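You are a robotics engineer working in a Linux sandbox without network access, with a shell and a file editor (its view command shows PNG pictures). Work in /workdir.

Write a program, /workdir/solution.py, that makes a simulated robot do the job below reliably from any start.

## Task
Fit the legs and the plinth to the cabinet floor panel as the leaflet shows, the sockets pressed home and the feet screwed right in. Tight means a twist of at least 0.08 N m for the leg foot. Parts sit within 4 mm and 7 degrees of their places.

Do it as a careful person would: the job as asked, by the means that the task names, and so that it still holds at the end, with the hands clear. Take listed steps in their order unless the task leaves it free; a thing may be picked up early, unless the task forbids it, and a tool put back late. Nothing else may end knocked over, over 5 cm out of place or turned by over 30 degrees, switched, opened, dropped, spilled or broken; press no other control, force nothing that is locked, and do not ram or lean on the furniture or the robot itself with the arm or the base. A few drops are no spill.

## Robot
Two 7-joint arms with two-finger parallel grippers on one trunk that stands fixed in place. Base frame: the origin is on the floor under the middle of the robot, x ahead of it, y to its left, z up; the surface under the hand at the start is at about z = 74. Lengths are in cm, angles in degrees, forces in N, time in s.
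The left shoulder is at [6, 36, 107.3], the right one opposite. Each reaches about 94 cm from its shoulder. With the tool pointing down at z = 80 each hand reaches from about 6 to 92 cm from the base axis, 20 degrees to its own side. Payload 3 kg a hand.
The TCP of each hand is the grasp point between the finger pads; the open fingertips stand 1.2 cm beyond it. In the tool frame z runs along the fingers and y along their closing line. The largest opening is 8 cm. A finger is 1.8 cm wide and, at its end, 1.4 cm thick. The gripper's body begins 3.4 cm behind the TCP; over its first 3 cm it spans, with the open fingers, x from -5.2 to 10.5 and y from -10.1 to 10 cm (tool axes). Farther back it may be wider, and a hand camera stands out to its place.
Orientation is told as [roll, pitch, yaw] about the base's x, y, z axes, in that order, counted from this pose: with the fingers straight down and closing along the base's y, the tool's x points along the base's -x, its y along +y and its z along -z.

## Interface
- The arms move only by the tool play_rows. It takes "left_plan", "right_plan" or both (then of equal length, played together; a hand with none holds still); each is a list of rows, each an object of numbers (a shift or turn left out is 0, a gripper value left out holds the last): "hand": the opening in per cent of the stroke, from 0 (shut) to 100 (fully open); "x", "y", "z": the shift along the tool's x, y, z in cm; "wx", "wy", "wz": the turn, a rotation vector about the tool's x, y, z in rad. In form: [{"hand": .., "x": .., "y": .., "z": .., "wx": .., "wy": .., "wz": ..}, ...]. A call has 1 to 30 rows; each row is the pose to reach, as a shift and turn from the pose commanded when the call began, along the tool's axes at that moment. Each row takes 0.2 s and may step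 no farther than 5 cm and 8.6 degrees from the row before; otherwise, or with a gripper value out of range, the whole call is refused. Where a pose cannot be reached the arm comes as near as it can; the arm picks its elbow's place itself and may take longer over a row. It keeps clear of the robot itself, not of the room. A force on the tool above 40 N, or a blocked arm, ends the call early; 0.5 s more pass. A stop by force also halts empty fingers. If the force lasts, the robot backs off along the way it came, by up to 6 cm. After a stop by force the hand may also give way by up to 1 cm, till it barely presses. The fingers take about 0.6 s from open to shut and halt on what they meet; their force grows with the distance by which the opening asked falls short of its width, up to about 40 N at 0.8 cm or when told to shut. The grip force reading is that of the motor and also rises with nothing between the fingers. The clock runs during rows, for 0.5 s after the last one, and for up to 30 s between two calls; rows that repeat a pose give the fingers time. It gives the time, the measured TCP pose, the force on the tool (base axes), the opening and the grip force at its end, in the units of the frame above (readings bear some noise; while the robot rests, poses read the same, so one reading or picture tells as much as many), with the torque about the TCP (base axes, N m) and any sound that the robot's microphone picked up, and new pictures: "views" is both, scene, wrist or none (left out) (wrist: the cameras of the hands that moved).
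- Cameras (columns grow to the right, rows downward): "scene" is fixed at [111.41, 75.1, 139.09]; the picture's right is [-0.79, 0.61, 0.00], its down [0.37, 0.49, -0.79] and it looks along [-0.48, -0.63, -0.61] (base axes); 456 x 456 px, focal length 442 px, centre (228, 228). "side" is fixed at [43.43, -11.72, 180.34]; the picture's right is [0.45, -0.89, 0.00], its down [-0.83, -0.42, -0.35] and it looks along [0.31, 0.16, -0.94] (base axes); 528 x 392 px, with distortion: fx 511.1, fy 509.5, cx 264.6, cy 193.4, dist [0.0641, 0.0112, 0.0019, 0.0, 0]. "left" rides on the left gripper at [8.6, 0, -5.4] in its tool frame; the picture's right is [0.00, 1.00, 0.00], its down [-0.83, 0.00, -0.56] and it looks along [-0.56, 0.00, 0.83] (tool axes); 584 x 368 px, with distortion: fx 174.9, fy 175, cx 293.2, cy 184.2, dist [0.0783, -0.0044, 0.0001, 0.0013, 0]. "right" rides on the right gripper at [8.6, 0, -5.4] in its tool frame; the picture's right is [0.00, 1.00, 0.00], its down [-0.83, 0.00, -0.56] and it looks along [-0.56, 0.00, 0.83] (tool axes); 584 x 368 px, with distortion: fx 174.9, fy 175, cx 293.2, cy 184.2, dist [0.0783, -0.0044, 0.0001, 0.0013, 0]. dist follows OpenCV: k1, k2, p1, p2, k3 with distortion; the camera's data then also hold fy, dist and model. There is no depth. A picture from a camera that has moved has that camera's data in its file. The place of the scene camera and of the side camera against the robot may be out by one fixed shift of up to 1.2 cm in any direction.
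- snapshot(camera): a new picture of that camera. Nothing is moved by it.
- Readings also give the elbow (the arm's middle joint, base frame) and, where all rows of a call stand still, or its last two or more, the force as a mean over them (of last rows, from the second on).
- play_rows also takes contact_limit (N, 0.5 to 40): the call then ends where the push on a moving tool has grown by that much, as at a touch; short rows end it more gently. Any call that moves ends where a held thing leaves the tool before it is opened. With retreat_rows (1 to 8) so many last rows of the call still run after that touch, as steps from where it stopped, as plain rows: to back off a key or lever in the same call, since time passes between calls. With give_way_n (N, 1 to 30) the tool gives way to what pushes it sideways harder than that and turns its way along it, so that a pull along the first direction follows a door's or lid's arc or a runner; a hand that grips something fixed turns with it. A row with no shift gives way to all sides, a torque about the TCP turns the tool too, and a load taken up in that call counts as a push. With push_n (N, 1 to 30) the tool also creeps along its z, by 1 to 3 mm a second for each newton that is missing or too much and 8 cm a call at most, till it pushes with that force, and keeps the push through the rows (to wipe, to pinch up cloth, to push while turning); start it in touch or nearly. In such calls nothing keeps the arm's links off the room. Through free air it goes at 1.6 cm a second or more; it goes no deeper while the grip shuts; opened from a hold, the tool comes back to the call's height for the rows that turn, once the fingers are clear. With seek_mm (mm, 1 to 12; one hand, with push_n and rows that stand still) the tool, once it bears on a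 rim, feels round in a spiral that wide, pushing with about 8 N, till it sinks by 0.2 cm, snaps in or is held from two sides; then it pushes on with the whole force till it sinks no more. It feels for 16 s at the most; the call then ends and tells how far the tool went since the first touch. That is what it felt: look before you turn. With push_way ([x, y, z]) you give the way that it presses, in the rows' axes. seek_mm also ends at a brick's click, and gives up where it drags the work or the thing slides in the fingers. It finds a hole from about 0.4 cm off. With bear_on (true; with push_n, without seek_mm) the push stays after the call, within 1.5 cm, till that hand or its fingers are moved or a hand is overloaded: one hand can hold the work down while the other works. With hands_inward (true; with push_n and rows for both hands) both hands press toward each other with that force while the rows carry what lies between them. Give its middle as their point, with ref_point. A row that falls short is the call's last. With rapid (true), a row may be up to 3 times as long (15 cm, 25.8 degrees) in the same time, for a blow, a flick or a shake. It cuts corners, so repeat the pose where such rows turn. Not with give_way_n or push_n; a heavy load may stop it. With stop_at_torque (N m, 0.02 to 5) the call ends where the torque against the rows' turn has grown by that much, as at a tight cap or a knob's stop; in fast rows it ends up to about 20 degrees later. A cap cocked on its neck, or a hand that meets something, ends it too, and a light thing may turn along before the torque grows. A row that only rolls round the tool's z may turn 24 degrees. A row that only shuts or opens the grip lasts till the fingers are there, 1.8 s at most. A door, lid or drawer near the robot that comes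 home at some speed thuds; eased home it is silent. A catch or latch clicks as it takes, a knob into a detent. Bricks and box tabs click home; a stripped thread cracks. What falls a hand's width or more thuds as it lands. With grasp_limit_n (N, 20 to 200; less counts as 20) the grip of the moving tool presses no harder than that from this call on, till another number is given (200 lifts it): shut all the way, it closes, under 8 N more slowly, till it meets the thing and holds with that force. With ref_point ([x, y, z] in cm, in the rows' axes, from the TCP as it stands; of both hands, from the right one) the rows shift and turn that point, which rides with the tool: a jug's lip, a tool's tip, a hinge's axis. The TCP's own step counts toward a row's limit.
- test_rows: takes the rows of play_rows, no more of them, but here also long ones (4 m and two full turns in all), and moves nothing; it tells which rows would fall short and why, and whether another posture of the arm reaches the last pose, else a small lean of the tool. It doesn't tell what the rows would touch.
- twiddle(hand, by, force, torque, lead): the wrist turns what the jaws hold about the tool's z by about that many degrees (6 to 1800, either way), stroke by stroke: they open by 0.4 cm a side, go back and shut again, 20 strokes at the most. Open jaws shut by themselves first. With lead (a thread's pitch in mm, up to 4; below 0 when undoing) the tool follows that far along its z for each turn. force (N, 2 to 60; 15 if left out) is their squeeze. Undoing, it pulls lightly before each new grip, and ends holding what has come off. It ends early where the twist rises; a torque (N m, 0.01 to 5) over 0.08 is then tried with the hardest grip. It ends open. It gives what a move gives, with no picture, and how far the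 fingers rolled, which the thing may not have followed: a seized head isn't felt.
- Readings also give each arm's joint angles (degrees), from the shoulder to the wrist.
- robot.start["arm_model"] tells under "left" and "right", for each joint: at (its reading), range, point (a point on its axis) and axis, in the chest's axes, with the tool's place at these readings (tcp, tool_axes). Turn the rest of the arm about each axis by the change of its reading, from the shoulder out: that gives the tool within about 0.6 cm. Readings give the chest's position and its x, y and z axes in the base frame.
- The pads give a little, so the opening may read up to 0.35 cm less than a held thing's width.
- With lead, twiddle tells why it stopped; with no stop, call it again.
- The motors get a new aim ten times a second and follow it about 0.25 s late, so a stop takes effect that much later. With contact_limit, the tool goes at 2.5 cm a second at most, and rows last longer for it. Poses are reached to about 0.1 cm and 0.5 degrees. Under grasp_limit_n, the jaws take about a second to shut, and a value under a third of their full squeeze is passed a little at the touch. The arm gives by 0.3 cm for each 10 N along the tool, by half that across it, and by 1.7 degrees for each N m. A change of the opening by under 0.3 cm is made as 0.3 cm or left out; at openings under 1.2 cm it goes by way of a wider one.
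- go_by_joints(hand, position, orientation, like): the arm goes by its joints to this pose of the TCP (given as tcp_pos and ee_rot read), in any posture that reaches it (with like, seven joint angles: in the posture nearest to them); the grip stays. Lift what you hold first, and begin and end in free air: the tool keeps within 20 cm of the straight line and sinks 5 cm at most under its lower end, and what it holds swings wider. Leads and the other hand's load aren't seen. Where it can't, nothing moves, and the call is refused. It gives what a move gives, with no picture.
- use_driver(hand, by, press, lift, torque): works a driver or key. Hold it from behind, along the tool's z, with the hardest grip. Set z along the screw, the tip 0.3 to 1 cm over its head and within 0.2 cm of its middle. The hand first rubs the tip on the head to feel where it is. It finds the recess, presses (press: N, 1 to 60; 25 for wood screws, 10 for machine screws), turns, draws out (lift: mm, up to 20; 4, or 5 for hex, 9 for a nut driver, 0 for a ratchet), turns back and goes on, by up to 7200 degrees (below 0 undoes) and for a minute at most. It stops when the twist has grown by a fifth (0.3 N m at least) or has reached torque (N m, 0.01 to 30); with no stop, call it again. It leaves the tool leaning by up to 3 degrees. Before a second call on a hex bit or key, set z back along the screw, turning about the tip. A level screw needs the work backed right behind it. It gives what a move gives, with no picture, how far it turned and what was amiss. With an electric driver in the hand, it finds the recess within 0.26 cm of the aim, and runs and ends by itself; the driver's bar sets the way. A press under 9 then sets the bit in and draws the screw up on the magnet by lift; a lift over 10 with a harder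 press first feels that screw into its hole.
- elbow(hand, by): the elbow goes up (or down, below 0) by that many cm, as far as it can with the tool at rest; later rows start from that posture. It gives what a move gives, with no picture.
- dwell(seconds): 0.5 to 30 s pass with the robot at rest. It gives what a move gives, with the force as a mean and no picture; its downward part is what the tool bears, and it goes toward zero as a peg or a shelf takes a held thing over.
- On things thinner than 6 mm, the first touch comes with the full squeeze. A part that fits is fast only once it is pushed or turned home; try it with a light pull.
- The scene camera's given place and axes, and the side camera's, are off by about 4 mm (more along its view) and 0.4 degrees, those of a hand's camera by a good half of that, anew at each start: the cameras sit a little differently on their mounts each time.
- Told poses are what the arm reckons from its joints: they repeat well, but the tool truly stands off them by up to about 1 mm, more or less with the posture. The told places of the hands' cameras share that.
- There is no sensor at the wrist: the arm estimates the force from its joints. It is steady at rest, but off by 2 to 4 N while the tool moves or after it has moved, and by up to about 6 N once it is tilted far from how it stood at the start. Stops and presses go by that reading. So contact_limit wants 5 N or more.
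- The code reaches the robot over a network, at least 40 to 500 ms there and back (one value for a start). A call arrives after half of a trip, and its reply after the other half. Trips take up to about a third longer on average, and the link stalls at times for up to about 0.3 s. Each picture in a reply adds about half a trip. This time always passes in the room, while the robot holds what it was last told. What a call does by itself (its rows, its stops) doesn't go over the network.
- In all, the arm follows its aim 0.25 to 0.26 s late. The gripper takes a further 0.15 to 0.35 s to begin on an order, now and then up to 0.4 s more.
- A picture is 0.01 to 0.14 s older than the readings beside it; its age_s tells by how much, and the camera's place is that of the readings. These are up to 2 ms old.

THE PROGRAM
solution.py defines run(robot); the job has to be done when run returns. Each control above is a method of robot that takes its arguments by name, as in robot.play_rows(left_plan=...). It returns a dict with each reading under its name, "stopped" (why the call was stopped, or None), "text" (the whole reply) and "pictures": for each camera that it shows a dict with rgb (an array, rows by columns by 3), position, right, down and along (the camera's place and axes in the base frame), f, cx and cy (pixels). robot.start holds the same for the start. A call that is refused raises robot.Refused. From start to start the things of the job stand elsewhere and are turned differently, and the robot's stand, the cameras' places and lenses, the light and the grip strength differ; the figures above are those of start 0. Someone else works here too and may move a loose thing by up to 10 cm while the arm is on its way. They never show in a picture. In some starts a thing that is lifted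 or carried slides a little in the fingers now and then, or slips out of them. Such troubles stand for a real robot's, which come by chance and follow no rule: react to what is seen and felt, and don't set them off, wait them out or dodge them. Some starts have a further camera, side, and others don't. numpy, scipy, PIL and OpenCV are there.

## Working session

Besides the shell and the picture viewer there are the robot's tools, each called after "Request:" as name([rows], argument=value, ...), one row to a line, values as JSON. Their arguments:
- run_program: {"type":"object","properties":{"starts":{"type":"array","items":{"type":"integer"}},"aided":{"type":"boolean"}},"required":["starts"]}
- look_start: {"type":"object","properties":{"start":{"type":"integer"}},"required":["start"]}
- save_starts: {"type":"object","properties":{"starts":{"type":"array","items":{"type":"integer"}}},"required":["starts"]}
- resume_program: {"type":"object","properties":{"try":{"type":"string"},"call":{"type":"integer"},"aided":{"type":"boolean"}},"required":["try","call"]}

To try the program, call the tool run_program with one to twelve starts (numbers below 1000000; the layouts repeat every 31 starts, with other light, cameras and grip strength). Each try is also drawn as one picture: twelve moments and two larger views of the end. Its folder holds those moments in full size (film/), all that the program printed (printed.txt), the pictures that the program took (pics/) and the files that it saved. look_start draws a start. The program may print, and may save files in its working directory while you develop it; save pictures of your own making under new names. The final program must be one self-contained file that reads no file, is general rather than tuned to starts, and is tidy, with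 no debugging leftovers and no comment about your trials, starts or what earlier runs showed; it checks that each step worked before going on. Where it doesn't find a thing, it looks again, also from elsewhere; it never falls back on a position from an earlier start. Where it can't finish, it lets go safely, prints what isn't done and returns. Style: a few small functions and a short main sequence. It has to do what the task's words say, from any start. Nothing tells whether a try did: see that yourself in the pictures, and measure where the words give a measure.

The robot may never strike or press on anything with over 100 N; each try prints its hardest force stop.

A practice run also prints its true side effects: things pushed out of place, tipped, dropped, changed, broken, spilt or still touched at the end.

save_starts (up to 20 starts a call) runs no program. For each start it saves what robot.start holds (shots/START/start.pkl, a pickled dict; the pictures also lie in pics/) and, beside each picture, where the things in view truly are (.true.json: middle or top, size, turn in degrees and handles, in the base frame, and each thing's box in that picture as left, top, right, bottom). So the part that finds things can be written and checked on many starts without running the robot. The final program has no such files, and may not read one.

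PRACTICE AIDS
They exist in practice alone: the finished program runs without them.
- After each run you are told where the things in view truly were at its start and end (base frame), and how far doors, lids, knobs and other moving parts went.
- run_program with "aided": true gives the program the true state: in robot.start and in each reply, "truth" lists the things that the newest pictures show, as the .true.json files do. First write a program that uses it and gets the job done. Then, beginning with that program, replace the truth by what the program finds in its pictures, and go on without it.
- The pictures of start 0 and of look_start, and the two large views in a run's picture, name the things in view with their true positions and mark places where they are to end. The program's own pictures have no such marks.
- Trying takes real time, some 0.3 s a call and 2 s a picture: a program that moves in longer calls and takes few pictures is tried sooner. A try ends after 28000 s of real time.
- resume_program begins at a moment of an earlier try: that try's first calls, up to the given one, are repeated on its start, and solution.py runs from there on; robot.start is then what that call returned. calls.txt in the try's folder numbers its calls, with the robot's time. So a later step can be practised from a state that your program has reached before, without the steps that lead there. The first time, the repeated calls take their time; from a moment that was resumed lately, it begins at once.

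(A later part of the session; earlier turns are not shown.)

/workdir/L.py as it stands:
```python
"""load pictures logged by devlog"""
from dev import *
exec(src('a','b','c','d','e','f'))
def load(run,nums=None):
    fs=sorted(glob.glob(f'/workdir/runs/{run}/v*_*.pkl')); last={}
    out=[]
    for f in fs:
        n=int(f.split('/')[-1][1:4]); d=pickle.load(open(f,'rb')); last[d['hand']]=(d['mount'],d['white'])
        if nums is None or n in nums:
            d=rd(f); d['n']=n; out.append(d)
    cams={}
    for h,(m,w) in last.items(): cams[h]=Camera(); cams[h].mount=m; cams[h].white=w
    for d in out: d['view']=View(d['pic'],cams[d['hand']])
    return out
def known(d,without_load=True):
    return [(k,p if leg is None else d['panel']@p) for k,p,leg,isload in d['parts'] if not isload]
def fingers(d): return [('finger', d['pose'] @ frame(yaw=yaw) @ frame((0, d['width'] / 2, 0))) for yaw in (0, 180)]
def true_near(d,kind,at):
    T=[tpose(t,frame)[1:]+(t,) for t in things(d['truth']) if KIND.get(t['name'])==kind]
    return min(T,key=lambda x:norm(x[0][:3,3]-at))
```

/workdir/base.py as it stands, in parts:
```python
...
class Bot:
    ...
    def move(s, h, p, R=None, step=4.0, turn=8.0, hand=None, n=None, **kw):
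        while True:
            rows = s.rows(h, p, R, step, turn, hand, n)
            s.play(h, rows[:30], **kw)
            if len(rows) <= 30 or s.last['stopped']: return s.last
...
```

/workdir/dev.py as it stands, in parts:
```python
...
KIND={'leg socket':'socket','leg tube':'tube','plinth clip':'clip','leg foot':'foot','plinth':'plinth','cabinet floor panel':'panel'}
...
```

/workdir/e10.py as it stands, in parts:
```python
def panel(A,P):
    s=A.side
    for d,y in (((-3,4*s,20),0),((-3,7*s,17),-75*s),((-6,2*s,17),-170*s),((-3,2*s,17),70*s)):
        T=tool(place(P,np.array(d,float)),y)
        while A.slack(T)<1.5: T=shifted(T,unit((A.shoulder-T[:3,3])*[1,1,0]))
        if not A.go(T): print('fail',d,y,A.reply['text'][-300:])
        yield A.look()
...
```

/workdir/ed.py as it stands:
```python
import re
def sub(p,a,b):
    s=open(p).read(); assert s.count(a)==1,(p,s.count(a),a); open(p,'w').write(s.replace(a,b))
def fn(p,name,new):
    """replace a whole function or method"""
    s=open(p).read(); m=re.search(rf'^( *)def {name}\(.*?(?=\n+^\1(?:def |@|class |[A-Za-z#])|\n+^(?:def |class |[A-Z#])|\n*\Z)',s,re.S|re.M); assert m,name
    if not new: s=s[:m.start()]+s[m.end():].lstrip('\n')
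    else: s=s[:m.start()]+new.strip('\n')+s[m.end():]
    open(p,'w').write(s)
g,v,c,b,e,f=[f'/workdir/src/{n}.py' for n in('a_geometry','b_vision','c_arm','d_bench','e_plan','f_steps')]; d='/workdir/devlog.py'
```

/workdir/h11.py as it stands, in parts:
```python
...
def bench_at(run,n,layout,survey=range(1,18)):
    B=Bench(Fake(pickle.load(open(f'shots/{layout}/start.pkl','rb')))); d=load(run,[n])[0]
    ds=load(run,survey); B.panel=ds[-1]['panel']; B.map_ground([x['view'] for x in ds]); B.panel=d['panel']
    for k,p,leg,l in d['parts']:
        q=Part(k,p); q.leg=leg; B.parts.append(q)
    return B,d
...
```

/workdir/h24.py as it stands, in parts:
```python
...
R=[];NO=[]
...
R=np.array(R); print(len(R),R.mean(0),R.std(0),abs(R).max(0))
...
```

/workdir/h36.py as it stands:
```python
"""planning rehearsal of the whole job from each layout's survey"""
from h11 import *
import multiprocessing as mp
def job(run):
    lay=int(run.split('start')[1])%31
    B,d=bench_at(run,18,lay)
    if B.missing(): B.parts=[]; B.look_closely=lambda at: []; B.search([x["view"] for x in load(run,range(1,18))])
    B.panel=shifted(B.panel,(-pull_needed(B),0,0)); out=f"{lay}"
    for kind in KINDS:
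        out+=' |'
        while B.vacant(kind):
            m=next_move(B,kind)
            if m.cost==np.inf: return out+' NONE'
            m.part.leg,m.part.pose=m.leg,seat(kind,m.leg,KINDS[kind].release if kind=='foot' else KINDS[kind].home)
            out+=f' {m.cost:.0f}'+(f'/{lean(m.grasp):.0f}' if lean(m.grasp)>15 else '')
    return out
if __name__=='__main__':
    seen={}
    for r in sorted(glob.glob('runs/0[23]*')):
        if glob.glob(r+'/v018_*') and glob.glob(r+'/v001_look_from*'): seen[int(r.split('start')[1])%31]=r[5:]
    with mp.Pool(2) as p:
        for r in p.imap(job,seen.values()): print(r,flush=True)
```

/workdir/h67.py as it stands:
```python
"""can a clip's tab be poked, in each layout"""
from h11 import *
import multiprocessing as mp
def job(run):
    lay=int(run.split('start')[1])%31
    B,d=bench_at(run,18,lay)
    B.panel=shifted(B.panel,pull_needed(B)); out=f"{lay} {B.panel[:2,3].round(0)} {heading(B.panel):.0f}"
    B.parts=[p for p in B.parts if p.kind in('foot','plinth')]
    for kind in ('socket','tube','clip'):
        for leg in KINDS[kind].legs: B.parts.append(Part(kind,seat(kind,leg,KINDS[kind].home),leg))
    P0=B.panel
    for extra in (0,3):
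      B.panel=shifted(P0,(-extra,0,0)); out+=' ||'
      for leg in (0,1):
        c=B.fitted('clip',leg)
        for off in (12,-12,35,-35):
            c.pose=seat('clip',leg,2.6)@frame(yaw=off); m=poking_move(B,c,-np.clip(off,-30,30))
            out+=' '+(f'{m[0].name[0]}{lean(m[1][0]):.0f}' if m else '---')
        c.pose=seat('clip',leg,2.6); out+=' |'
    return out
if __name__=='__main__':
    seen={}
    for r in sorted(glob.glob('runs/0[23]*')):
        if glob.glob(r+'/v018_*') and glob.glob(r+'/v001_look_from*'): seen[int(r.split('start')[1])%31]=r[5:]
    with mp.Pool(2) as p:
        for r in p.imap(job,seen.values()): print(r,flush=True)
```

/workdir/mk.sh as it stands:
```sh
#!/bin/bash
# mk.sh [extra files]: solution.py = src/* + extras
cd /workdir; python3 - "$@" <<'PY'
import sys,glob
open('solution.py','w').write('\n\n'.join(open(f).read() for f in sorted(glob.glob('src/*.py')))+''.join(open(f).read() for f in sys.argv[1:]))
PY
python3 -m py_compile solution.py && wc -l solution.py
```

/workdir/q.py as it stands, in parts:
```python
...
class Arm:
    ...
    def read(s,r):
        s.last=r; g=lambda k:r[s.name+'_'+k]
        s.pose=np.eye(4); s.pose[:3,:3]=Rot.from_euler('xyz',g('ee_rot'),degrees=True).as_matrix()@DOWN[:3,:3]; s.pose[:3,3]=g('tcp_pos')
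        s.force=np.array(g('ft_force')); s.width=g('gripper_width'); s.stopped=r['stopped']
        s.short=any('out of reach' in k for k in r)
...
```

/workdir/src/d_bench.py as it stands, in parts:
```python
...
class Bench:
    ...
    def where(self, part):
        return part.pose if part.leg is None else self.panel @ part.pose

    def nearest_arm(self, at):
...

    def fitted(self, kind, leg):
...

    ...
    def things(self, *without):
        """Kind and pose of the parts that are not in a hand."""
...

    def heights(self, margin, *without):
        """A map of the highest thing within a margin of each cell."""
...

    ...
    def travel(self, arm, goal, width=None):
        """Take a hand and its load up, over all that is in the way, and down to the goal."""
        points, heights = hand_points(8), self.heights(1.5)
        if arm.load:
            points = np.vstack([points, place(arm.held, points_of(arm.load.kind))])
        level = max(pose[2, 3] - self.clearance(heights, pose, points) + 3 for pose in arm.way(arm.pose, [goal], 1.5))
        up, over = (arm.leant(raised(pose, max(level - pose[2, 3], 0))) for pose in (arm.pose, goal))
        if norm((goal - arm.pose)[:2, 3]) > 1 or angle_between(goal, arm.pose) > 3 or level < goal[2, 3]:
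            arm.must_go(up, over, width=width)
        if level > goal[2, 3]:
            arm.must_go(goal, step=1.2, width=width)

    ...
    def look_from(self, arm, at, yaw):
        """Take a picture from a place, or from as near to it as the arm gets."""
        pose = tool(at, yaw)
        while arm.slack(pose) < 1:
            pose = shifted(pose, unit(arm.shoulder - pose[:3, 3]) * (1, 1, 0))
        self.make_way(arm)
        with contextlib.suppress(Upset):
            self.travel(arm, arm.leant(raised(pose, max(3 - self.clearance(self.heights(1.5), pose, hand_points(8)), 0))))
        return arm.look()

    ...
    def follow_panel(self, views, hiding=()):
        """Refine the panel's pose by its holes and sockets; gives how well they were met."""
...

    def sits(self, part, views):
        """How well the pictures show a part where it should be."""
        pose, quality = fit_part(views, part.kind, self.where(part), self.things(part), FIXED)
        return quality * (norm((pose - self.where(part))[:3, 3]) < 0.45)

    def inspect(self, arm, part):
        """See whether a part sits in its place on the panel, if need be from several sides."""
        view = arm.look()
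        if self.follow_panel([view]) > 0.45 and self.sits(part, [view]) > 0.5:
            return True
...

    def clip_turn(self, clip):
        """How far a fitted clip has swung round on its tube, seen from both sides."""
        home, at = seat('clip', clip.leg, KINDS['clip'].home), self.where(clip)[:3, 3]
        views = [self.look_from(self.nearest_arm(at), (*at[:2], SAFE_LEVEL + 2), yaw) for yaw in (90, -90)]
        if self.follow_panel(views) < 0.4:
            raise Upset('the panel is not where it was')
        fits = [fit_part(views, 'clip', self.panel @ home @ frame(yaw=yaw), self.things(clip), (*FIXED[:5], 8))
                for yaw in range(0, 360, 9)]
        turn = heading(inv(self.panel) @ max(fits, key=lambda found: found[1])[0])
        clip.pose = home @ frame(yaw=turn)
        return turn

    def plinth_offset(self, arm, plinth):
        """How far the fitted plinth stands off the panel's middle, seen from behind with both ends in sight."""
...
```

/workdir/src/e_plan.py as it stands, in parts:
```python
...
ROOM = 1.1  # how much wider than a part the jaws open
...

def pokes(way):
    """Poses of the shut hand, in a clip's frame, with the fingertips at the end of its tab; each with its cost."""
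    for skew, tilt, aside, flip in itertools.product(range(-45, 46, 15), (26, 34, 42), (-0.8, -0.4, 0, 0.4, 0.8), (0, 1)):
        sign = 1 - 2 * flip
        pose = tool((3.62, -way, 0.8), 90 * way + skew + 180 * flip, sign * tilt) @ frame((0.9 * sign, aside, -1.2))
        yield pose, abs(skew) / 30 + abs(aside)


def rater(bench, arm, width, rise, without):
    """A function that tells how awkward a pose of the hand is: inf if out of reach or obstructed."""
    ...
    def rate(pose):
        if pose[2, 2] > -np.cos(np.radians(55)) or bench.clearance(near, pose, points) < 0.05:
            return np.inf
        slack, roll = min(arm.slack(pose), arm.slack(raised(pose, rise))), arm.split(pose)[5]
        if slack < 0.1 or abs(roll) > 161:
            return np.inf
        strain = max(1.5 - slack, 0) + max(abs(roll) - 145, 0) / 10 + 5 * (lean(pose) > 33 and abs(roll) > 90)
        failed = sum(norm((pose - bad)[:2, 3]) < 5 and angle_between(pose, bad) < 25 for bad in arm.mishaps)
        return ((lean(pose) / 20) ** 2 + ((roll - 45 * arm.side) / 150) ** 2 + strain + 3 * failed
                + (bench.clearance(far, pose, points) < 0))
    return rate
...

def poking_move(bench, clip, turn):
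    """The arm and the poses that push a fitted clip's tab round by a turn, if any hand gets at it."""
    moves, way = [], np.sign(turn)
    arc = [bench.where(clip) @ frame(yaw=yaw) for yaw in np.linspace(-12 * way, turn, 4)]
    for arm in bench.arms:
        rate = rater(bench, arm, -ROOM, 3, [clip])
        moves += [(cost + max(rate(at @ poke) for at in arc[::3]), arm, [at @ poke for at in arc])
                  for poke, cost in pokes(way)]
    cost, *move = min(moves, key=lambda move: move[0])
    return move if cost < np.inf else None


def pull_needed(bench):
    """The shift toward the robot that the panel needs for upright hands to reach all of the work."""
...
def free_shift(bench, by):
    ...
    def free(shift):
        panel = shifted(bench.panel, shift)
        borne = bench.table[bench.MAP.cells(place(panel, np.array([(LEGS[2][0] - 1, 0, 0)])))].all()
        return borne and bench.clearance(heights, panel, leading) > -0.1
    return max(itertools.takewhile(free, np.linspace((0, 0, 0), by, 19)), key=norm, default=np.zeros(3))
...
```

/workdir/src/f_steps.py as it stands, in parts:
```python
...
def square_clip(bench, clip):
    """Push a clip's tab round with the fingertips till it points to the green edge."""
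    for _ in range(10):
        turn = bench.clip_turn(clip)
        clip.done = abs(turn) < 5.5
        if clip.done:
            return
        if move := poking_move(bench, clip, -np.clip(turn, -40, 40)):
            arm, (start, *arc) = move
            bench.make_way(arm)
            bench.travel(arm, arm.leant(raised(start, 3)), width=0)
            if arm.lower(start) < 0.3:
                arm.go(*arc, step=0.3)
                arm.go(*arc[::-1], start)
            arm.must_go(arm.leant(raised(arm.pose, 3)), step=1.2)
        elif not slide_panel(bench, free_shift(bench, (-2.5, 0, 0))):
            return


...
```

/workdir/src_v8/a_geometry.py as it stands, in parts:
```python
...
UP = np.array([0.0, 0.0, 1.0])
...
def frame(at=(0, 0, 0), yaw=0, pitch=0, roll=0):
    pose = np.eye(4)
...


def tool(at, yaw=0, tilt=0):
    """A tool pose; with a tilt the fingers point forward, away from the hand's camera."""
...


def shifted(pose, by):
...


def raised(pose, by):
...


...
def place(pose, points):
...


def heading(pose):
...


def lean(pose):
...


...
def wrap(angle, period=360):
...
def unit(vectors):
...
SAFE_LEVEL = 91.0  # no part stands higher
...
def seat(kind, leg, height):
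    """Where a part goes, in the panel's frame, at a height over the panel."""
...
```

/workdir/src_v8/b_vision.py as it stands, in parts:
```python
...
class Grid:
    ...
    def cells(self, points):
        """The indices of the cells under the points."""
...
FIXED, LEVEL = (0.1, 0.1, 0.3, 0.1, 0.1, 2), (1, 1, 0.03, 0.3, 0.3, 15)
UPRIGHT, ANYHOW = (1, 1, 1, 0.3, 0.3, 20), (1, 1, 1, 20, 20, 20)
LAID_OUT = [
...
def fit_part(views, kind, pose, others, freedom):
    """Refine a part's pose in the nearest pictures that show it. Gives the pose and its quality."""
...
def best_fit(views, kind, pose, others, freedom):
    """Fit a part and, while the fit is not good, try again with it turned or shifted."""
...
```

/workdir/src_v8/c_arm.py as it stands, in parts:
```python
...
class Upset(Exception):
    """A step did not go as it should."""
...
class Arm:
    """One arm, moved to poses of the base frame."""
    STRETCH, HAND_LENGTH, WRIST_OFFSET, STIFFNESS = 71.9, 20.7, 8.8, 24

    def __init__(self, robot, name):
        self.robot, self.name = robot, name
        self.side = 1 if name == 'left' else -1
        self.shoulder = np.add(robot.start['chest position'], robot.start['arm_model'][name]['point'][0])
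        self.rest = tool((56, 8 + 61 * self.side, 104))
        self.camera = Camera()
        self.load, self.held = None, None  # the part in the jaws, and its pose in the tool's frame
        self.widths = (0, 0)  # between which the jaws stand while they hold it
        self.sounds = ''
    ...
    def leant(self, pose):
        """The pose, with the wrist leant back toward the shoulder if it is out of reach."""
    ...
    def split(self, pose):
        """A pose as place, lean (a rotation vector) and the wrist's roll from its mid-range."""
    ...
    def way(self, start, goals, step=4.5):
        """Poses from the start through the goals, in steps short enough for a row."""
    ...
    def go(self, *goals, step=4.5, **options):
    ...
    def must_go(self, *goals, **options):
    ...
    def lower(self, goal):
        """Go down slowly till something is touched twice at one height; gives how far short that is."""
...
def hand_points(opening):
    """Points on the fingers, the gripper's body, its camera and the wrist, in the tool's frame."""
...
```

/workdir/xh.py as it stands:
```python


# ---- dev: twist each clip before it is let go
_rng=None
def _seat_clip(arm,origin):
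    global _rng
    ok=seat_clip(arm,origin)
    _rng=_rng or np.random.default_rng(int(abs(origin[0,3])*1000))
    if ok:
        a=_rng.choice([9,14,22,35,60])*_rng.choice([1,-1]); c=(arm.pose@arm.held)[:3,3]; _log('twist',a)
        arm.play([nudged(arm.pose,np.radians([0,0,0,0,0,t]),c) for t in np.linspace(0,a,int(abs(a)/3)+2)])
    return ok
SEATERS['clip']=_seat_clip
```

```bash
cd /workdir && export OMP_NUM_THREADS=1 && cat > h70.py <<'E'
"""quality of a fitted clip's fit where it is there and where it is not"""
from L import *
import multiprocessing as mp,re
SW=(.1,.1,.2,.1,.1,8)
def job(x):
    run,ns,leg,there=x; ds=load(run,ns); d=ds[-1]; V=[q['view'] for q in ds]; nxt=load(run,[ns[-1]+1]); panel=nxt[0]['panel'] if nxt else d['panel']
    P=panel@seat('clip',leg,2.6); O=[(k,p if l is None else panel@p) for k,p,l,ld in d['parts'] if not(k=='clip' and l==leg) and not ld]
    C=[t for t in things(d['truth']) if KIND.get(t['name'])=='clip' and norm(t['centre']-P[:3,3])<2]
    true=wrap(C[0]['yaw']+90-heading(panel)) if C else np.nan
    p,q=best_fit(V,'clip',P,O,SW)
    return run,ns[-1],len(ns),bool(C),round(true,1),round(wrap(heading(p)-heading(panel)),1),round(float(fit_part(V,'clip',P,O,FIXED)[1]),2),round(float(q),2),round(float(norm((p-P)[:3,3])),2)
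J=[]
for f in sorted(glob.glob('runs/03[5-8]*/log.txt')):
    t=open(f).read(); run=f[5:-8]
    for m in re.finditer(r'sits v(\d+) (clip|tube) ([01])',t):
        if glob.glob(f'{f[:-8]}/v{int(m.group(1)):03d}_inspect.pkl'): J.append((run,[int(m.group(1))],int(m.group(3)),0))
    for m in re.finditer(r'clip_turn v(\d+) leg (\d)',t): n=int(m.group(1)); J.append((run,[n-1,n],int(m.group(2)),0))
with mp.Pool(2) as p: R=p.map(job,J,2)
for there in (0,1):
  for k in (1,2):
    S=[r for r in R if r[3]==there and r[2]==k]
    if S: print('there',there,'views',k,len(S),'fixed',np.percentile([r[6] for r in S],[0,10,50,90,100]),'best',np.percentile([r[7] for r in S],[0,10,50,90,100]),'yaw err',np.percentile([abs(wrap(r[5]-r[4])) for r in S],[50,90,100]))
for r in R:
    if r[3] and (abs(wrap(r[5]-r[4]))>2 or r[7]<.6) or not r[3] and r[7]>.5: print(*r)
E
time python3 h70.py
```

```text
there 0 views 1 70 fixed [0.19 0.27 0.33 0.39 0.44] best [0.18 0.37 0.46 0.51 0.56] yaw err [nan nan nan]
there 1 views 1 43 fixed [0.46 0.53 0.76 0.84 0.86] best [0.68 0.72 0.82 0.87 0.9 ] yaw err [ 74.2  104.36 118.1 ]
there 1 views 2 32 fixed [0.33 0.5  0.64 0.79 0.8 ] best [0.55 0.73 0.77 0.8  0.83] yaw err [ 0.4   0.79 23.9 ]
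035_start403 43 1 False nan -32.6 0.35 0.51 0.41
035_start403 65 1 True -0.6 -75.1 0.83 0.86 0.07
035_start403 69 1 True 0.3 76.7 0.8 0.86 0.06
035_start404 73 1 True -0.1 74.8 0.8 0.86 0.07
035_start406 74 1 True 2.6 74.1 0.75 0.87 0.06
035_start409 69 1 True 0.5 -75.3 0.82 0.85 0.06
035_start409 73 1 True 2.4 92.1 0.74 0.82 0.05
035_start410 69 1 True 0.6 -116.3 0.81 0.86 0.06
035_start410 73 1 True 0.7 74.9 0.85 0.88 0.07
035_start413 69 1 True -0.1 -105.0 0.79 0.82 0.04
035_start413 73 1 True 1.0 90.6 0.84 0.89 0.06
036_start405 438 1 False nan 33.4 0.34 0.51 0.45
036_start405 502 1 False nan -12.1 0.33 0.51 0.42
036_start407 108 1 True 0.6 -77.1 0.84 0.86 0.08
036_start408 149 1 True 1.7 91.2 0.74 0.8 0.03
036_start414 130 1 True 0.0 89.9 0.77 0.86 0.06
037_start405 164 1 True 0.8 -76.3 0.78 0.81 0.04
037_start415 146 1 False nan 34.4 0.38 0.53 0.46
037_start416 110 1 False nan 46.0 0.33 0.52 0.57
037_start417 417 1 True 0.3 75.9 0.73 0.86 0.06
037_start418 203 1 True 14.9 117.1 0.62 0.8 0.06
037_start418 207 1 True 2.1 75.1 0.76 0.88 0.08
037_start419 161 1 True 2.4 75.5 0.82 0.9 0.08
038_start420 69 1 True -6.2 -124.3 0.59 0.73 0.02
038_start420 73 1 True -22.4 75.0 0.47 0.72 0.06
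038_start421 53 1 False nan 28.6 0.38 0.52 0.45
038_start421 73 1 True -34.0 82.5 0.52 0.78 0.09
038_start421 77 2 True 59.3 35.4 0.33 0.55 0.16
038_start422 47 1 False nan 12.4 0.32 0.56 0.43
038_start422 73 1 True -9.3 65.5 0.67 0.86 0.04
038_start424 89 1 False nan 12.4 0.42 0.52 0.46
038_start424 109 1 True 22.4 106.5 0.6 0.79 0.04
038_start432 69 1 True -22.5 -133.5 0.58 0.73 0.07
038_start432 73 1 True 36.3 110.9 0.6 0.84 0.04
real	0m35.718s
user	1m4.983s
sys	0m3.243s
```

```bash
cd /workdir && export OMP_NUM_THREADS=1 && python3 - <<'E'
from ed import *
sub(v,"UPRIGHT, ANYHOW = (1, 1, 1, 0.3, 0.3, 20), (1, 1, 1, 20, 20, 20)","SWIVEL, UPRIGHT, ANYHOW = (0.1, 0.1, 0.2, 0.1, 0.1, 8), (1, 1, 1, 0.3, 0.3, 20), (1, 1, 1, 20, 20, 20)")
fn(b,'sits','''
    def sits(self, part, views):
        """How well the pictures show a part where it should be. A fitted clip may have swung round."""
        before = self.where(part)
        if part.kind == 'clip' and part.leg is not None:
            return best_fit(views, 'clip', before, self.things(part), SWIVEL)[1] - 0.12
        pose, quality = fit_part(views, part.kind, before, self.things(part), FIXED)
        return quality * (norm((pose - before)[:3, 3]) < 0.45)
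''')
fn(b,'clip_turn','''
    def clip_turn(self, clip):
        """How far a fitted clip has swung round on its tube, seen from both sides."""
        at = self.where(clip)[:3, 3]
        views = [self.look_from(self.nearest_arm(at), (*at[:2], SAFE_LEVEL + 2), yaw) for yaw in (90, -90)]
        if self.follow_panel(views) < 0.4:
            raise Upset('the panel is not where it was')
        pose, quality = best_fit(views, 'clip', self.where(clip), self.things(clip), SWIVEL)
        if quality < 0.55:
            raise Upset('a clip is not where it was')
        clip.pose = frame(clip.pose[:3, 3], heading(inv(self.panel) @ pose))
        return heading(clip.pose)
''')
fn(c,'slack','''
    def wrist(self, pose):
        """The middle of the wrist joint, which stands off the tool's axis toward the shoulder."""
        behind, along = place(pose, -self.HAND_LENGTH * UP), pose[:3, 2]
        back = self.shoulder - behind
        return behind + self.WRIST_OFFSET * unit(back - back @ along * along)

    def slack(self, pose):
        """How much farther the arm could stretch at this pose."""
        return self.STRETCH - norm(self.wrist(pose) - self.shoulder)

    def bulk(self, pose, points):
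        """Where points that ride with the tool are at a pose, and points on the underside of the wrist joint."""
        return np.vstack([place(pose, points), self.wrist(pose) + self.JOINT])
''')
sub(c,"71.9, 20.7, 8.8, 24\n","71.9, 20.7, 8.8, 24\n    JOINT = np.array([(x, y, np.hypot(x, y) ** 2 / 15 - 7.5) for x in range(-6, 7, 3) for y in range(-6, 7, 3)])\n")
fn(b,'clearance','''
    def clearance(self, heights, points):
        """How far the points stay above a map of heights."""
        return (points[:, 2] - heights[self.MAP.cells(points)]).min()
''')
sub(b,"        level = max(pose[2, 3] - self.clearance(heights, pose, points) + 3 for pose in arm.way(arm.pose, [goal], 1.5))",
"        way = arm.way(arm.pose, [goal], 1.5)\n        level = max(pose[2, 3] - self.clearance(heights, arm.bulk(pose, points)) for pose in way) + 3")
sub(b,"""        with contextlib.suppress(Upset):
            self.travel(arm, arm.leant(raised(pose, max(3 - self.clearance(self.heights(1.5), pose, hand_points(8)), 0))))""",
"""        rise = max(3 - self.clearance(self.heights(1.5), place(pose, hand_points(8))), 0)
        with contextlib.suppress(Upset):
            self.travel(arm, arm.leant(raised(pose, rise)))""")
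sub(e,"""        if pose[2, 2] > -np.cos(np.radians(55)) or bench.clearance(near, pose, points) < 0.05:
""","""        bulk = arm.bulk(pose, points)
        if pose[2, 2] > -np.cos(np.radians(55)) or bench.clearance(near, bulk) < 0.05:
""")
sub(e,"bench.clearance(far, pose, points)","bench.clearance(far, bulk)")
sub(e,"bench.clearance(heights, panel, leading)","bench.clearance(heights, place(panel, leading))")
sub(e,"for at in arc[::3])","for at in arc)")
sub(f,"""            if arm.lower(start) < 0.3:
                arm.go(*arc, step=0.3)
                arm.go(*arc[::-1], start)
            arm.must_go(arm.leant(raised(arm.pose, 3)), step=1.2)
""","""            if arm.lower(start) > 0.3:
                raise Upset('the hand met something on its way down to a clip')
            arm.must_go(*arc, step=0.3)
            arm.must_go(*arc[::-1], start, arm.leant(raised(start, 3)), step=1.2)
""")
E
grep -n "clearance(" src/*.py; sed -i 's/shifted(B.panel,(-pull_needed(B),0,0))/shifted(B.panel,pull_needed(B))/' h36.py; python3 h36.py > /tmp/h36_new.txt; cat dev.py | head -30; cat h59.py
```

```text
src/d_bench.py:57:    def clearance(self, heights, points):
src/d_bench.py:78:        level = max(pose[2, 3] - self.clearance(heights, arm.bulk(pose, points)) for pose in way) + 3
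src/d_bench.py:102:        rise = max(3 - self.clearance(self.heights(1.5), place(pose, hand_points(8))), 0)
src/e_plan.py:49:        if pose[2, 2] > -np.cos(np.radians(55)) or bench.clearance(near, bulk) < 0.05:
src/e_plan.py:57:                + (bench.clearance(far, bulk) < 0))
src/e_plan.py:189:        return borne and bench.clearance(heights, place(panel, leading)) > -0.1
"""offline helpers"""
import glob,pickle,sys,time
from vm import rd,sheet
import numpy as np
np.set_printoptions(precision=2,suppress=True,linewidth=190)
def src(*names):
    return '\n\n'.join(open(f).read() for n in names for f in sorted(glob.glob(f'/workdir/src/{n}_*.py')))
KIND={'leg socket':'socket','leg tube':'tube','plinth clip':'clip','leg foot':'foot','plinth':'plinth','cabinet floor panel':'panel'}
MID={'socket':(0,0,.75),'tube':(0,0,5.8),'clip':(.86,0,.7),'foot':(0,0,1.75),'plinth':(-.45,0,7.25),'panel':(0,0,-.9)}
def things(T): return (T['things'] if isinstance(T,dict) else T) or []
def tpose(t,frame):
    k=KIND[t['name']]; return k,frame(t['centre'],t['yaw']+90)@frame(-np.array(MID[k]))
def alltruth(ds,frame):
    out=[]
    for d in ds:
        for t in things(d['truth']):
            out=[u for u in out if np.linalg.norm(np.array(u['centre'])-t['centre'])>1]+[t]
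    return [tpose(t,frame)+(t,) for t in out if t['name'] in KIND]
import cv2
def overlay(view,E,centre,half=70,z=3,gain=.6):
    u=view.project(np.array(centre,float)); x0,y0=(u-half).astype(int)
    im=(np.clip(view.rgb*gain,0,1)**.7*255).astype('u1')
    im=cv2.warpAffine(im,np.array([[z,0,-x0*z],[0,z,-y0*z]],float),(2*half*z,2*half*z),flags=cv2.INTER_CUBIC)
    for p,n,o,px,st in E:
        for a,b,s in zip(view.project(p),view.project(p+n*o[:,None]),st):
            cv2.circle(im,tuple(((a-[x0,y0])*z).round().astype(int)),1,(255,0,0),-1)
            if s>.5: cv2.circle(im,tuple(((b-[x0,y0])*z).round().astype(int)),1,(0,255,0),-1)
    return im
"""planning on the found poses of the fallen cases"""
from h11 import *
import multiprocessing as mp,os
C=pickle.load(open('cases.pkl','rb'))
def bench_of(i):
    c=C[i]; F,ground,table=pickle.load(open(f'found/{i}.pkl','rb')); lay=int(c['run'].split('start')[1])%31
    B=Bench(Fake(pickle.load(open(f'shots/{lay}/start.pkl','rb')))); B.panel,B.ground,B.table=c['panel'],ground,table
    d=pickle.load(open(glob.glob(f"runs/{c['run']}/v{c['ns'][0]:03d}_*")[0],'rb'))
    for k,p,leg,l in d['parts']:
        if any(k==k2 and norm((p if leg is None else c['panel']@p)-p2)<.01 for k2,p2 in c['known']): B.parts.append(Part(k,p,leg))
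    B.add(F); return B,B.parts[-1]
def job(i):
    B,P=bench_of(i); k=P.kind; t=time.time(); B.loose=lambda kind:[P]
    if not B.vacant(k): return f'{i} full'
    m=next_move(B,k); out=f"{i} {k} t{np.degrees(np.arccos(P.pose[2,2].clip(-1,1))):.0f} {middle(k,P.pose).round(0)} "
    if m.cost<np.inf: return out+f'direct {m.cost:.1f} lean {lean(P.pose@m.grasp):.0f}'
    by=room_needed(B,P)
    if norm(by)>1.4: out+=f'SLIDE {by} '
    r=turning_move(B,P)
    if not r: return out+'NO PINCH'
    a,g,w,p=r
    return out+f'turn {a.name} lean {lean(P.pose@g):.0f} w{w[1]} to {p[:3,3].round(0)} over {np.degrees(np.arccos(p[2,2].clip(-1,1))):.0f} lean {lean(p@g):.0f} {time.time()-t:.0f}s'
if __name__=='__main__':
    with mp.Pool(2) as p:
        for r in p.imap(job,list(map(int,sys.argv[1:])) or [i for i in range(70) if os.path.exists(f'found/{i}.pkl')]): print(r,flush=True)
```

```bash
cd /workdir && export OMP_NUM_THREADS=1 && python3 h59.py > /tmp/h59_new.txt; python3 h67.py | cut -c1-130 | head -14; mv src src_new; cp -r src_v8 src; python3 h36.py > /tmp/h36_old.txt; python3 h59.py > /tmp/h59_old.txt; rm -r src; mv src_new src; diff /tmp/h36_old.txt /tmp/h36_new.txt; diff <(sed 's/ [0-9]*s$//' /tmp/h59_old.txt) <(sed 's/ [0-9]*s$//' /tmp/h59_new.txt); grep -c . /tmp/h59_new.txt; grep "NO PINCH" /tmp/h59_new.txt
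```

```text
10 [68. 10.] -2 || l26 --- l26 --- | --- r34 --- r26 | || l26 l26 l26 --- | l26 r26 --- r26 |
12 [67.  7.] -4 || l26 --- l26 --- | --- r26 --- r26 | || l26 l26 l26 --- | l26 r26 --- r26 |
13 [69. 14.] -6 || l34 --- l34 --- | --- --- --- --- | || l26 l26 l26 --- | l26 r26 --- r26 |
14 [67.  8.] -3 || l26 --- l26 --- | --- r26 --- r26 | || l26 l26 l26 --- | l26 r26 --- r26 |
16 [70. 13.] -0 || l26 --- l26 --- | --- --- --- --- | || l26 l26 l26 --- | l26 --- --- r26 |
17 [68.  8.] 2 || l26 --- l26 --- | --- --- --- r34 | || l26 l26 l26 --- | l26 r26 --- r26 |
19 [68.  9.] -11 || l34 --- l34 --- | --- r26 --- r26 | || l26 l26 l26 --- | l26 r26 --- r26 |
2 [68. 11.] 0 || l26 --- l26 --- | l42 r34 --- r34 | || l26 l26 l26 --- | l26 r34 --- r26 |
3 [69. 11.] -0 || l26 --- l26 --- | --- r34 --- r34 | || l26 l26 l26 --- | l26 r34 --- r26 |
5 [69. 14.] -3 || l26 --- l26 --- | --- --- --- --- | || l26 l26 l26 --- | l26 r26 --- r26 |
7 [68.  8.] -2 || l26 --- l26 --- | --- r34 --- r26 | || l26 l26 l26 --- | l26 r26 --- r26 |
9 [68.  7.] -4 || l26 --- l26 --- | --- r26 --- r26 | || l26 l26 l26 --- | l26 r26 --- r26 |
0 [69. 11.] 4 || l26 --- l26 --- | --- --- --- r34 | || l26 l26 l26 --- | l26 r34 --- r34 |
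1 [70. 13.] -0 || l26 --- l26 --- | --- --- --- --- | || l26 l26 l26 --- | l26 --- --- r26 |
32c32
< 35 clip t0 [77. 26. 75.] SLIDE [ 0.23 -3.49 -0.  ] turn left lean 20 w6.0 to [70. 38. 77.] over 20 lean 0
---
> 35 clip t0 [77. 26. 75.] SLIDE [ 0.23 -3.49  0.  ] turn left lean 20 w6.0 to [70. 38. 77.] over 20 lean 0
43c43
< 47 clip t0 [77. 27. 75.] SLIDE [ 0.19 -3.24 -0.  ] turn left lean 10 w6.0 to [70. 38. 77.] over 10 lean 0
---
> 47 clip t0 [77. 27. 75.] SLIDE [ 0.19 -3.24  0.  ] turn left lean 10 w6.0 to [70. 38. 77.] over 10 lean 0
51c51
< 57 tube t84 [66. 26. 76.] SLIDE [-0.02 -2.75 -0.  ] turn left lean 30 w5.0 to [65. 59. 74.] over 5 lean 54
---
> 57 tube t84 [66. 26. 76.] SLIDE [-0.02 -2.75  0.  ] turn left lean 30 w5.0 to [65. 59. 74.] over 5 lean 54
53
28 tube t90 [90. -5. 75.] NO PINCH
42 clip t0 [78. 15. 77.] NO PINCH
```

```bash
cd /workdir && export OMP_NUM_THREADS=1 && sed -i 's/for extra in (0,3):/for extra in (0,2.5,5):/; s/-np.clip(off,-30,30)/-np.clip(off,-25,25)/; s/(12,-12,35,-35)/(10,-10,25,-25)/' h67.py && python3 - <<'E'
from ed import *
sub(e,"itertools.product(range(-45, 46, 15), (26, 34, 42), (-0.8, -0.4, 0, 0.4, 0.8), (0, 1))","itertools.product(range(-45, 46, 15), range(18, 45, 6), np.linspace(-1, 1, 5), (0, 1))")
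E
python3 h67.py | sed 's/  */ /g' | cut -c1-150
```

```text
10 [68. 10.] -2 || l30 --- l30 --- | --- r30 --- r30 | || l30 l24 l30 --- | l18 r18 --- r18 | || l30 l24 l30 --- | l18 r18 --- r30 |
12 [67. 7.] -4 || l18 --- l18 --- | --- r18 --- r30 | || l30 l24 l30 l36 | l18 r18 --- r30 | || l30 l24 l30 --- | l18 r18 --- r18 |
13 [69. 14.] -6 || l30 l30 l30 --- | --- r30 --- r30 | || l24 l24 l30 l18 | l18 r30 --- r30 | || l24 l30 l24 --- | l18 r18 --- r18 |
14 [67. 8.] -3 || l18 l30 l18 --- | l42 r30 --- r30 | || l18 l18 l30 l18 | l24 r30 --- r18 | || l18 l18 l30 l18 | l24 r30 --- r30 |
16 [70. 13.] -0 || l18 --- l30 --- | --- --- --- --- | || l18 l18 l30 --- | l24 r30 --- r30 | || l18 l18 l18 l18 | l24 r30 --- r30 |
17 [68. 8.] 2 || l30 --- l30 --- | --- r30 --- r30 | || l30 l24 l30 --- | l18 r18 --- r18 | || l30 l24 l30 --- | l18 r18 --- r30 |
19 [68. 9.] -11 || l24 --- l30 l36 | --- r30 --- r30 | || l18 l18 l18 l18 | l24 r30 --- r30 | || l18 l24 l18 --- | l24 r30 --- r18 |
2 [68. 11.] 0 || l18 --- l30 --- | l42 r30 --- r30 | || l18 l24 l30 --- | l18 r30 --- r30 | || l18 l24 l30 --- | l18 r18 --- r30 |
3 [69. 11.] -0 || l30 --- l30 --- | l42 r30 --- r30 | || l30 l18 l30 l18 | l24 r30 --- r30 | || l30 l18 l30 l18 | l24 r30 --- r30 |
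5 [69. 14.] -3 || l18 --- l30 --- | --- r30 --- r30 | || l18 l24 l18 --- | l24 r30 --- r30 | || l24 l24 l30 --- | l24 r18 --- r30 |
7 [68. 8.] -2 || l30 l30 l18 --- | l36 r18 --- r30 | || l24 l30 l30 --- | l18 r30 --- r30 | || l24 l24 l30 --- | l18 r30 --- r30 |
9 [68. 7.] -4 || l18 --- l18 --- | --- r30 --- r30 | || l18 l18 l18 l18 | l24 r30 --- r30 | || l18 l18 l18 l18 | l24 r30 --- r30 |
0 [69. 11.] 4 || l18 --- l18 --- | --- --- --- --- | || l18 l18 l18 l18 | l24 r30 --- r30 | || l18 l18 l18 l18 | l24 r30 --- r30 |
1 [70. 13.] -0 || l18 --- l30 --- | --- --- --- --- | || l18 l18 l30 --- | l24 r30 --- r30 | || l18 l18 l18 l18 | l24 r30 --- r18 |
4 [67. 7.] 1 || l30 --- l30 --- | l42 r30 --- r30 | || l30 l24 l30 --- | l18 r18 --- r30 | || l30 l24 l24 --- | l18 r18 --- r30 |
11 [68. 7.] 1 || l18 --- l18 --- | --- r30 --- r30 | || l18 l18 l18 l18 | l24 r30 --- r18 | || l18 l18 l30 --- | l24 r30 --- r30 |
15 [68. 8.] 0 || l30 --- l30 --- | --- r30 --- r30 | || l30 l24 l30 --- | l18 r18 --- r30 | || l30 l24 l30 --- | l18 r18 --- r30 |
6 [69. 10.] 5 || l18 --- l18 --- | --- --- --- --- | || l18 l18 l18 --- | l24 r30 --- r30 | || l18 l24 l18 l18 | l24 r30 --- r30 |
8 [67. 7.] -2 || l30 --- l30 --- | l36 r24 --- r24 | || l30 l24 l30 --- | l18 r30 --- r30 | || l30 l24 l30 --- | l18 r30 --- r30 |
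18 [67. 7.] 3 || l30 --- l30 --- | --- r30 --- r30 | || l30 l24 l18 --- | l18 r18 --- r30 | || l30 l24 l18 --- | l18 r18 --- r30 |
20 [68. 10.] 6 || l18 l18 l30 l18 | --- --- --- --- | || l18 l18 l18 l18 | l24 r30 --- r30 | || l18 l18 l18 l18 | l24 r30 --- r30 |
21 [68. 9.] -5 || l30 --- l30 --- | --- r30 --- r30 | || l30 l24 l30 --- | l18 r18 --- r30 | || l30 l24 l30 --- | l18 r18 --- r18 |
22 [69. 12.] 0 || l30 l18 l30 --- | l42 r30 --- r30 | || l30 l18 l30 --- | l24 r30 --- r30 | || l30 l18 l30 --- | l24 r30 --- r30 |
23 [68. 8.] -0 || l18 --- l18 --- | --- r30 --- r30 | || l18 l24 l18 --- | l18 r18 --- r30 | || l18 l24 l18 --- | l18 r18 --- r18 |
24 [70. 14.] 2 || l30 --- l18 --- | --- --- --- --- | || l30 l24 l30 --- | l18 r30 --- r30 | || l30 l24 l30 --- | l18 r30 --- r30 |
25 [69. 17.] -0 || l24 l18 l30 --- | l24 --- --- --- | || l30 l18 l30 --- | l24 --- --- r30 | || l30 l18 l30 --- | l24 r30 --- r30 |
26 [71. 19.] -1 || l24 --- l30 --- | --- --- --- --- | || l24 l24 l30 --- | l18 --- --- --- | || l24 l24 l30 --- | l18 r30 --- r30 |
27 [67. 7.] 1 || l18 --- l18 --- | --- r30 --- r30 | || l18 l24 l30 --- | l18 r18 --- r30 | || l18 l24 l30 --- | l18 r18 --- r30 |
28 [68. 8.] -0 || l30 --- l18 --- | --- r30 --- r30 | || l30 l18 l30 --- | l24 r30 --- r30 | || l30 l18 l30 --- | l24 r24 --- r30 |
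29 [69. 15.] -9 || l30 l30 l30 --- | --- r30 --- r30 | || l24 l24 l24 --- | l24 r18 --- r18 | || l24 l24 l30 --- | l24 r18 --- r18 |
30 [68. 9.] -0 || l18 l18 l30 --- | l42 r30 --- r30 | || l18 l18 l18 l18 | l24 r30 --- r30 | || l18 l18 l30 l18 | l24 r30 --- r30 |
```

```bash
cd /workdir && export OMP_NUM_THREADS=1 && cat > h71.py <<'E'
from h11 import *
B,d=bench_at('038_start424',110,424%31); B.panel=shifted(B.panel,(-2.5,0,0))
for leg,off in ((1,15),(1,25),(0,-15),(0,-25),(1,50)):
    c=B.fitted('clip',leg); c.pose=seat('clip',leg,2.6)@frame(yaw=off); turn=-min(abs(off),25)*np.sign(off); way=np.sign(turn); H=B.heights(.3,c); R=[]
    for arm in B.arms:
        for poke,cost in pokes(way):
            worst=[]
            for yaw in np.linspace(-12*way,turn,4):
                pose=B.where(c)@frame(yaw=yaw)@poke; pts=hand_points(0); q=arm.bulk(pose,pts); cl=q[:,2]-H[B.MAP.cells(q)]; j=cl.argmin()
                sl=min(arm.slack(pose),arm.slack(raised(pose,3))); roll=arm.split(pose)[5]
                worst.append((min(cl[j]-.05,0)+min(sl-.1,0)+min(161-abs(roll),0)/10,arm.name,round(yaw),round(cl[j],1),pts[j] if j<len(pts) else 'wrist',q[j],round(sl,1),round(roll),round(lean(pose)),cost))
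            R.append(min(worst,key=lambda r:r[0]))
    R.sort(key=lambda r:-r[0]); print(leg,off,sum(r[0]==0 for r in R))
    for r in R[:3]: print('   ',*r)
E
python3 h71.py
```

```text
1 15 1
    0.0 left 12 1.0 [10.5  0.  -5.6] [73.32 16.18 80.77] 7.9 -10 24 1.5
    -0.09559498120434569 left 3 -0.0 [ 5.5  1.8 -6.3] [73.84  0.75 87.75] 3.8 146 18 2.0
    -0.14524455187241472 left -15 1.4 [ 8.9 -1.8 -3.5] [79.6  11.54 77.24] -0.0 -51 36 1.0
1 25 0
    -0.383791691046099 left 12 2.8 [-0.9  0.   1.2] [75.11  5.29 78.64] 7.2 165 18 2.0
    -0.4610242818085368 left 0 -0.4 [10.5  1.8 -5.6] [71.73 16.02 79.38] 10.6 3 30 0.5
    -1.0586542640846404 left 12 -1.0 [ 7.   0.  -4.8] [73.13 -0.32 86.79] 6.8 150 18 2.0
0 -15 5
    0.0 left -12 1.4 [ 8.9 -1.8 -3.5] [71.99  5.07 77.24] 8.8 124 36 0.5
    0.0 left -12 2.7 [ 0.  -1.4  1.2] [74.48 14.82 78.92] 6.5 -41 18 1.5
    0.0 left -12 2.6 [ 0.  -1.4  1.2] [74.   14.97 78.83] 6.5 -41 24 1.0
0 -25 0
    -0.09559498120434569 left -12 -0.0 [ 5.5 -1.8 -6.3] [73.74 17.74 87.75] 9.0 -51 18 0.5
    -0.09559498120434569 left -12 -0.0 [ 5.5 -1.8 -6.3] [74.2  17.54 87.75] 8.5 -50 18 1.0
    -0.09559498120434569 left -12 -0.0 [ 5.5 -1.8 -6.3] [74.08 17.29 87.75] 6.2 -36 18 2.0
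1 50 0
    -1.5066473921813441 right -25 -0.0 [ 5.5  1.8 -6.3] [72.86  0.56 87.75] -1.3 23 18 1.0
    -1.7353744302215006 left 0 -0.0 [ 5.5  1.8 -6.3] [73.46  1.74 87.75] 9.3 177 18 2.0
    -1.8571711981095689 left -13 2.8 [-0.9  0.   1.2] [74.12  5.28 78.64] 9.2 -180 18 1.0
```

```bash
cd /workdir && export OMP_NUM_THREADS=1 && python3 - <<'E'
from ed import *
fn(e,'pokes','''
def pokes(way):
    """Poses of the shut hand that push one way along y with the fingertips at the origin; each with its cost."""
    for skew, tilt, aside, side in itertools.product(range(-45, 46, 9), range(18, 43, 6), (-0.8, 0, 0.8), (1, -1)):
        pose = tool((0, 0, 0), 90 * way * side + skew, side * tilt) @ frame((0.9 * side, aside, -1.2))
        yield pose, abs(skew) / 30 + abs(aside)
''')
fn(e,'poking_move','''
def poking_move(bench, clip, turn):
    """The arm and the poses that push a fitted clip's tab round by a turn, if any hand gets at it."""
    moves, way = [], np.sign(turn)
    tab_end = np.array([3.62, -way, 0.8])
    arc = [bench.where(clip) @ frame(place(frame(yaw=yaw), tab_end)) for yaw in np.linspace(-10 * way, turn, 4)]
    for arm, (poke, cost) in itertools.product(bench.arms, pokes(way)):
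        pass
''')
fn(e,'poking_move','''
def poking_move(bench, clip, turn):
    """The arm and the poses that push a fitted clip's tab round by a turn, if any hand gets at it."""
    moves, way = [], np.sign(turn)
    tab_end = np.array([3.62, -way, 0.8])
    arc = [bench.where(clip) @ frame(place(frame(yaw=yaw), tab_end)) for yaw in np.linspace(-10 * way, turn, 4)]
    for arm in bench.arms:
        rate = rater(bench, arm, -ROOM, 3, [clip])
        moves += [(cost + max(rate(at @ poke) for at in arc), arm, [at @ poke for at in arc])
                  for poke, cost in pokes(way)]
    cost, *move = min(moves, key=lambda move: move[0])
    return move if cost < np.inf else None
''')
sub(f,"-np.clip(turn, -40, 40)","-np.clip(turn, -25, 25)")
E
sed -i 's/(10,-10,25,-25)/(10,-10,25,-25,50,-50)/; s/for extra in (0,2.5,5):/for extra in (0,5):/' h67.py; python3 h67.py | sed 's/  */ /g' | cut -c1-150 | head -20
```

```text
10 [68. 10.] -2 || l30 --- l30 --- l30 l36 | l30 r30 l30 r30 --- r30 | || l30 r36 l30 l42 l30 l36 | l30 r30 l30 r30 r36 r30 |
12 [67. 7.] -4 || l30 --- l30 --- l30 l36 | l30 r30 l36 r30 --- r30 | || l30 r36 l30 l36 l30 l36 | l30 r30 l30 r30 r36 r30 |
13 [69. 14.] -6 || l30 l30 l30 l36 l30 l36 | l30 r30 l42 r30 --- r30 | || l30 l30 l30 l36 l30 l36 | l30 r30 l30 r30 --- r30 |
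14 [67. 8.] -3 || l30 l36 l36 l36 l30 l36 | l30 r30 l30 r30 --- r30 | || l30 l30 l30 l36 l30 l36 | l30 r24 l30 r30 r36 r30 |
16 [70. 13.] -0 || l30 l36 l30 --- l30 l36 | l36 --- l42 r36 --- r30 | || l30 l30 l30 l36 l36 l36 | l30 r30 l30 r30 --- r30 |
17 [68. 8.] 2 || l30 --- l30 l36 l30 l36 | l30 r30 l30 r30 --- r30 | || l30 l36 l30 l36 l30 l36 | l30 r30 l30 r30 r36 r30 |
19 [68. 9.] -11 || l30 l30 l30 --- l30 l36 | l36 r30 l30 r30 --- r30 | || l30 l30 l30 l30 l36 l36 | l30 r30 l30 r30 r36 r30 |
2 [68. 11.] 0 || l30 --- l30 l36 l30 l36 | l30 r30 l36 r30 --- r30 | || l30 l36 l30 l36 l30 l36 | l30 r30 l30 r30 --- r30 |
3 [69. 11.] -0 || l30 --- l30 l36 l36 l36 | l30 r30 l30 r36 --- r30 | || l30 l30 l30 l36 l36 l36 | l30 r30 l30 r36 --- r30 |
5 [69. 14.] -3 || l30 l36 l30 l36 l36 l36 | l36 r30 l36 r30 --- r30 | || l30 l36 l30 l30 l30 l36 | l30 r30 l30 r30 --- r30 |
7 [68. 8.] -2 || l30 l30 l30 --- l30 l36 | l30 r30 l36 r30 --- r30 | || l30 l30 l36 l42 l30 l36 | l30 r30 l30 r30 r36 r30 |
9 [68. 7.] -4 || l30 --- l30 --- l30 l36 | l30 r30 l42 r30 --- r30 | || l30 r30 l30 l36 l30 l36 | l30 r24 l30 r30 r36 r30 |
0 [69. 11.] 4 || l30 l36 l30 --- l36 l36 | l36 --- l36 r36 --- r30 | || l30 l30 l30 l42 l30 l36 | l30 r30 l30 r30 --- r30 |
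1 [70. 13.] -0 || l30 l36 l30 --- l30 l36 | l36 --- l42 --- --- r30 | || l30 l30 l30 l36 l36 l36 | l30 r30 l30 r30 --- r30 |
4 [67. 7.] 1 || l30 --- l30 l36 l30 l36 | l30 r30 l30 r30 --- r30 | || l30 l30 l30 l36 l30 l36 | l24 r30 l36 r30 r36 r30 |
11 [68. 7.] 1 || l30 l36 l30 --- l36 l36 | l36 r30 l36 r30 --- r30 | || l30 l30 l30 l42 l30 --- | l30 r30 l30 r30 r36 r30 |
15 [68. 8.] 0 || l30 --- l36 --- l30 l36 | l30 r30 l42 r30 --- r30 | || l30 l30 l30 l36 l30 l36 | l24 r30 l30 r30 r36 r30 |
6 [69. 10.] 5 || l30 l36 l30 --- l30 l36 | l30 --- l30 r36 --- r30 | || l30 l30 l30 l36 l36 l36 | l30 r30 l30 r30 --- r30 |
8 [67. 7.] -2 || l30 l30 l30 --- l30 l36 | l30 r30 l36 r30 --- r30 | || l30 r30 l30 l36 l30 l36 | l30 r30 l30 r30 r36 r30 |
18 [67. 7.] 3 || l24 --- l30 l36 l30 l36 | l30 r30 l30 r30 --- r30 | || l30 l36 l30 l42 l30 l36 | l30 r30 l30 r30 r36 r30 |
```

```bash
cd /workdir && sed -i "s/\[9,14,22,35,60\]/[9,14,22,35,50]/" xh.py && echo "_skip.add('foot')" >> xh.py && ./mk.sh devlog.py xh.py; rm -rf runs/02[0-3]*/pics runs/0[01]*/pics; df -h /workdir | tail -1
```

```text
1757 solution.py
/dev/vda        252G   10G   72G  13% /
```

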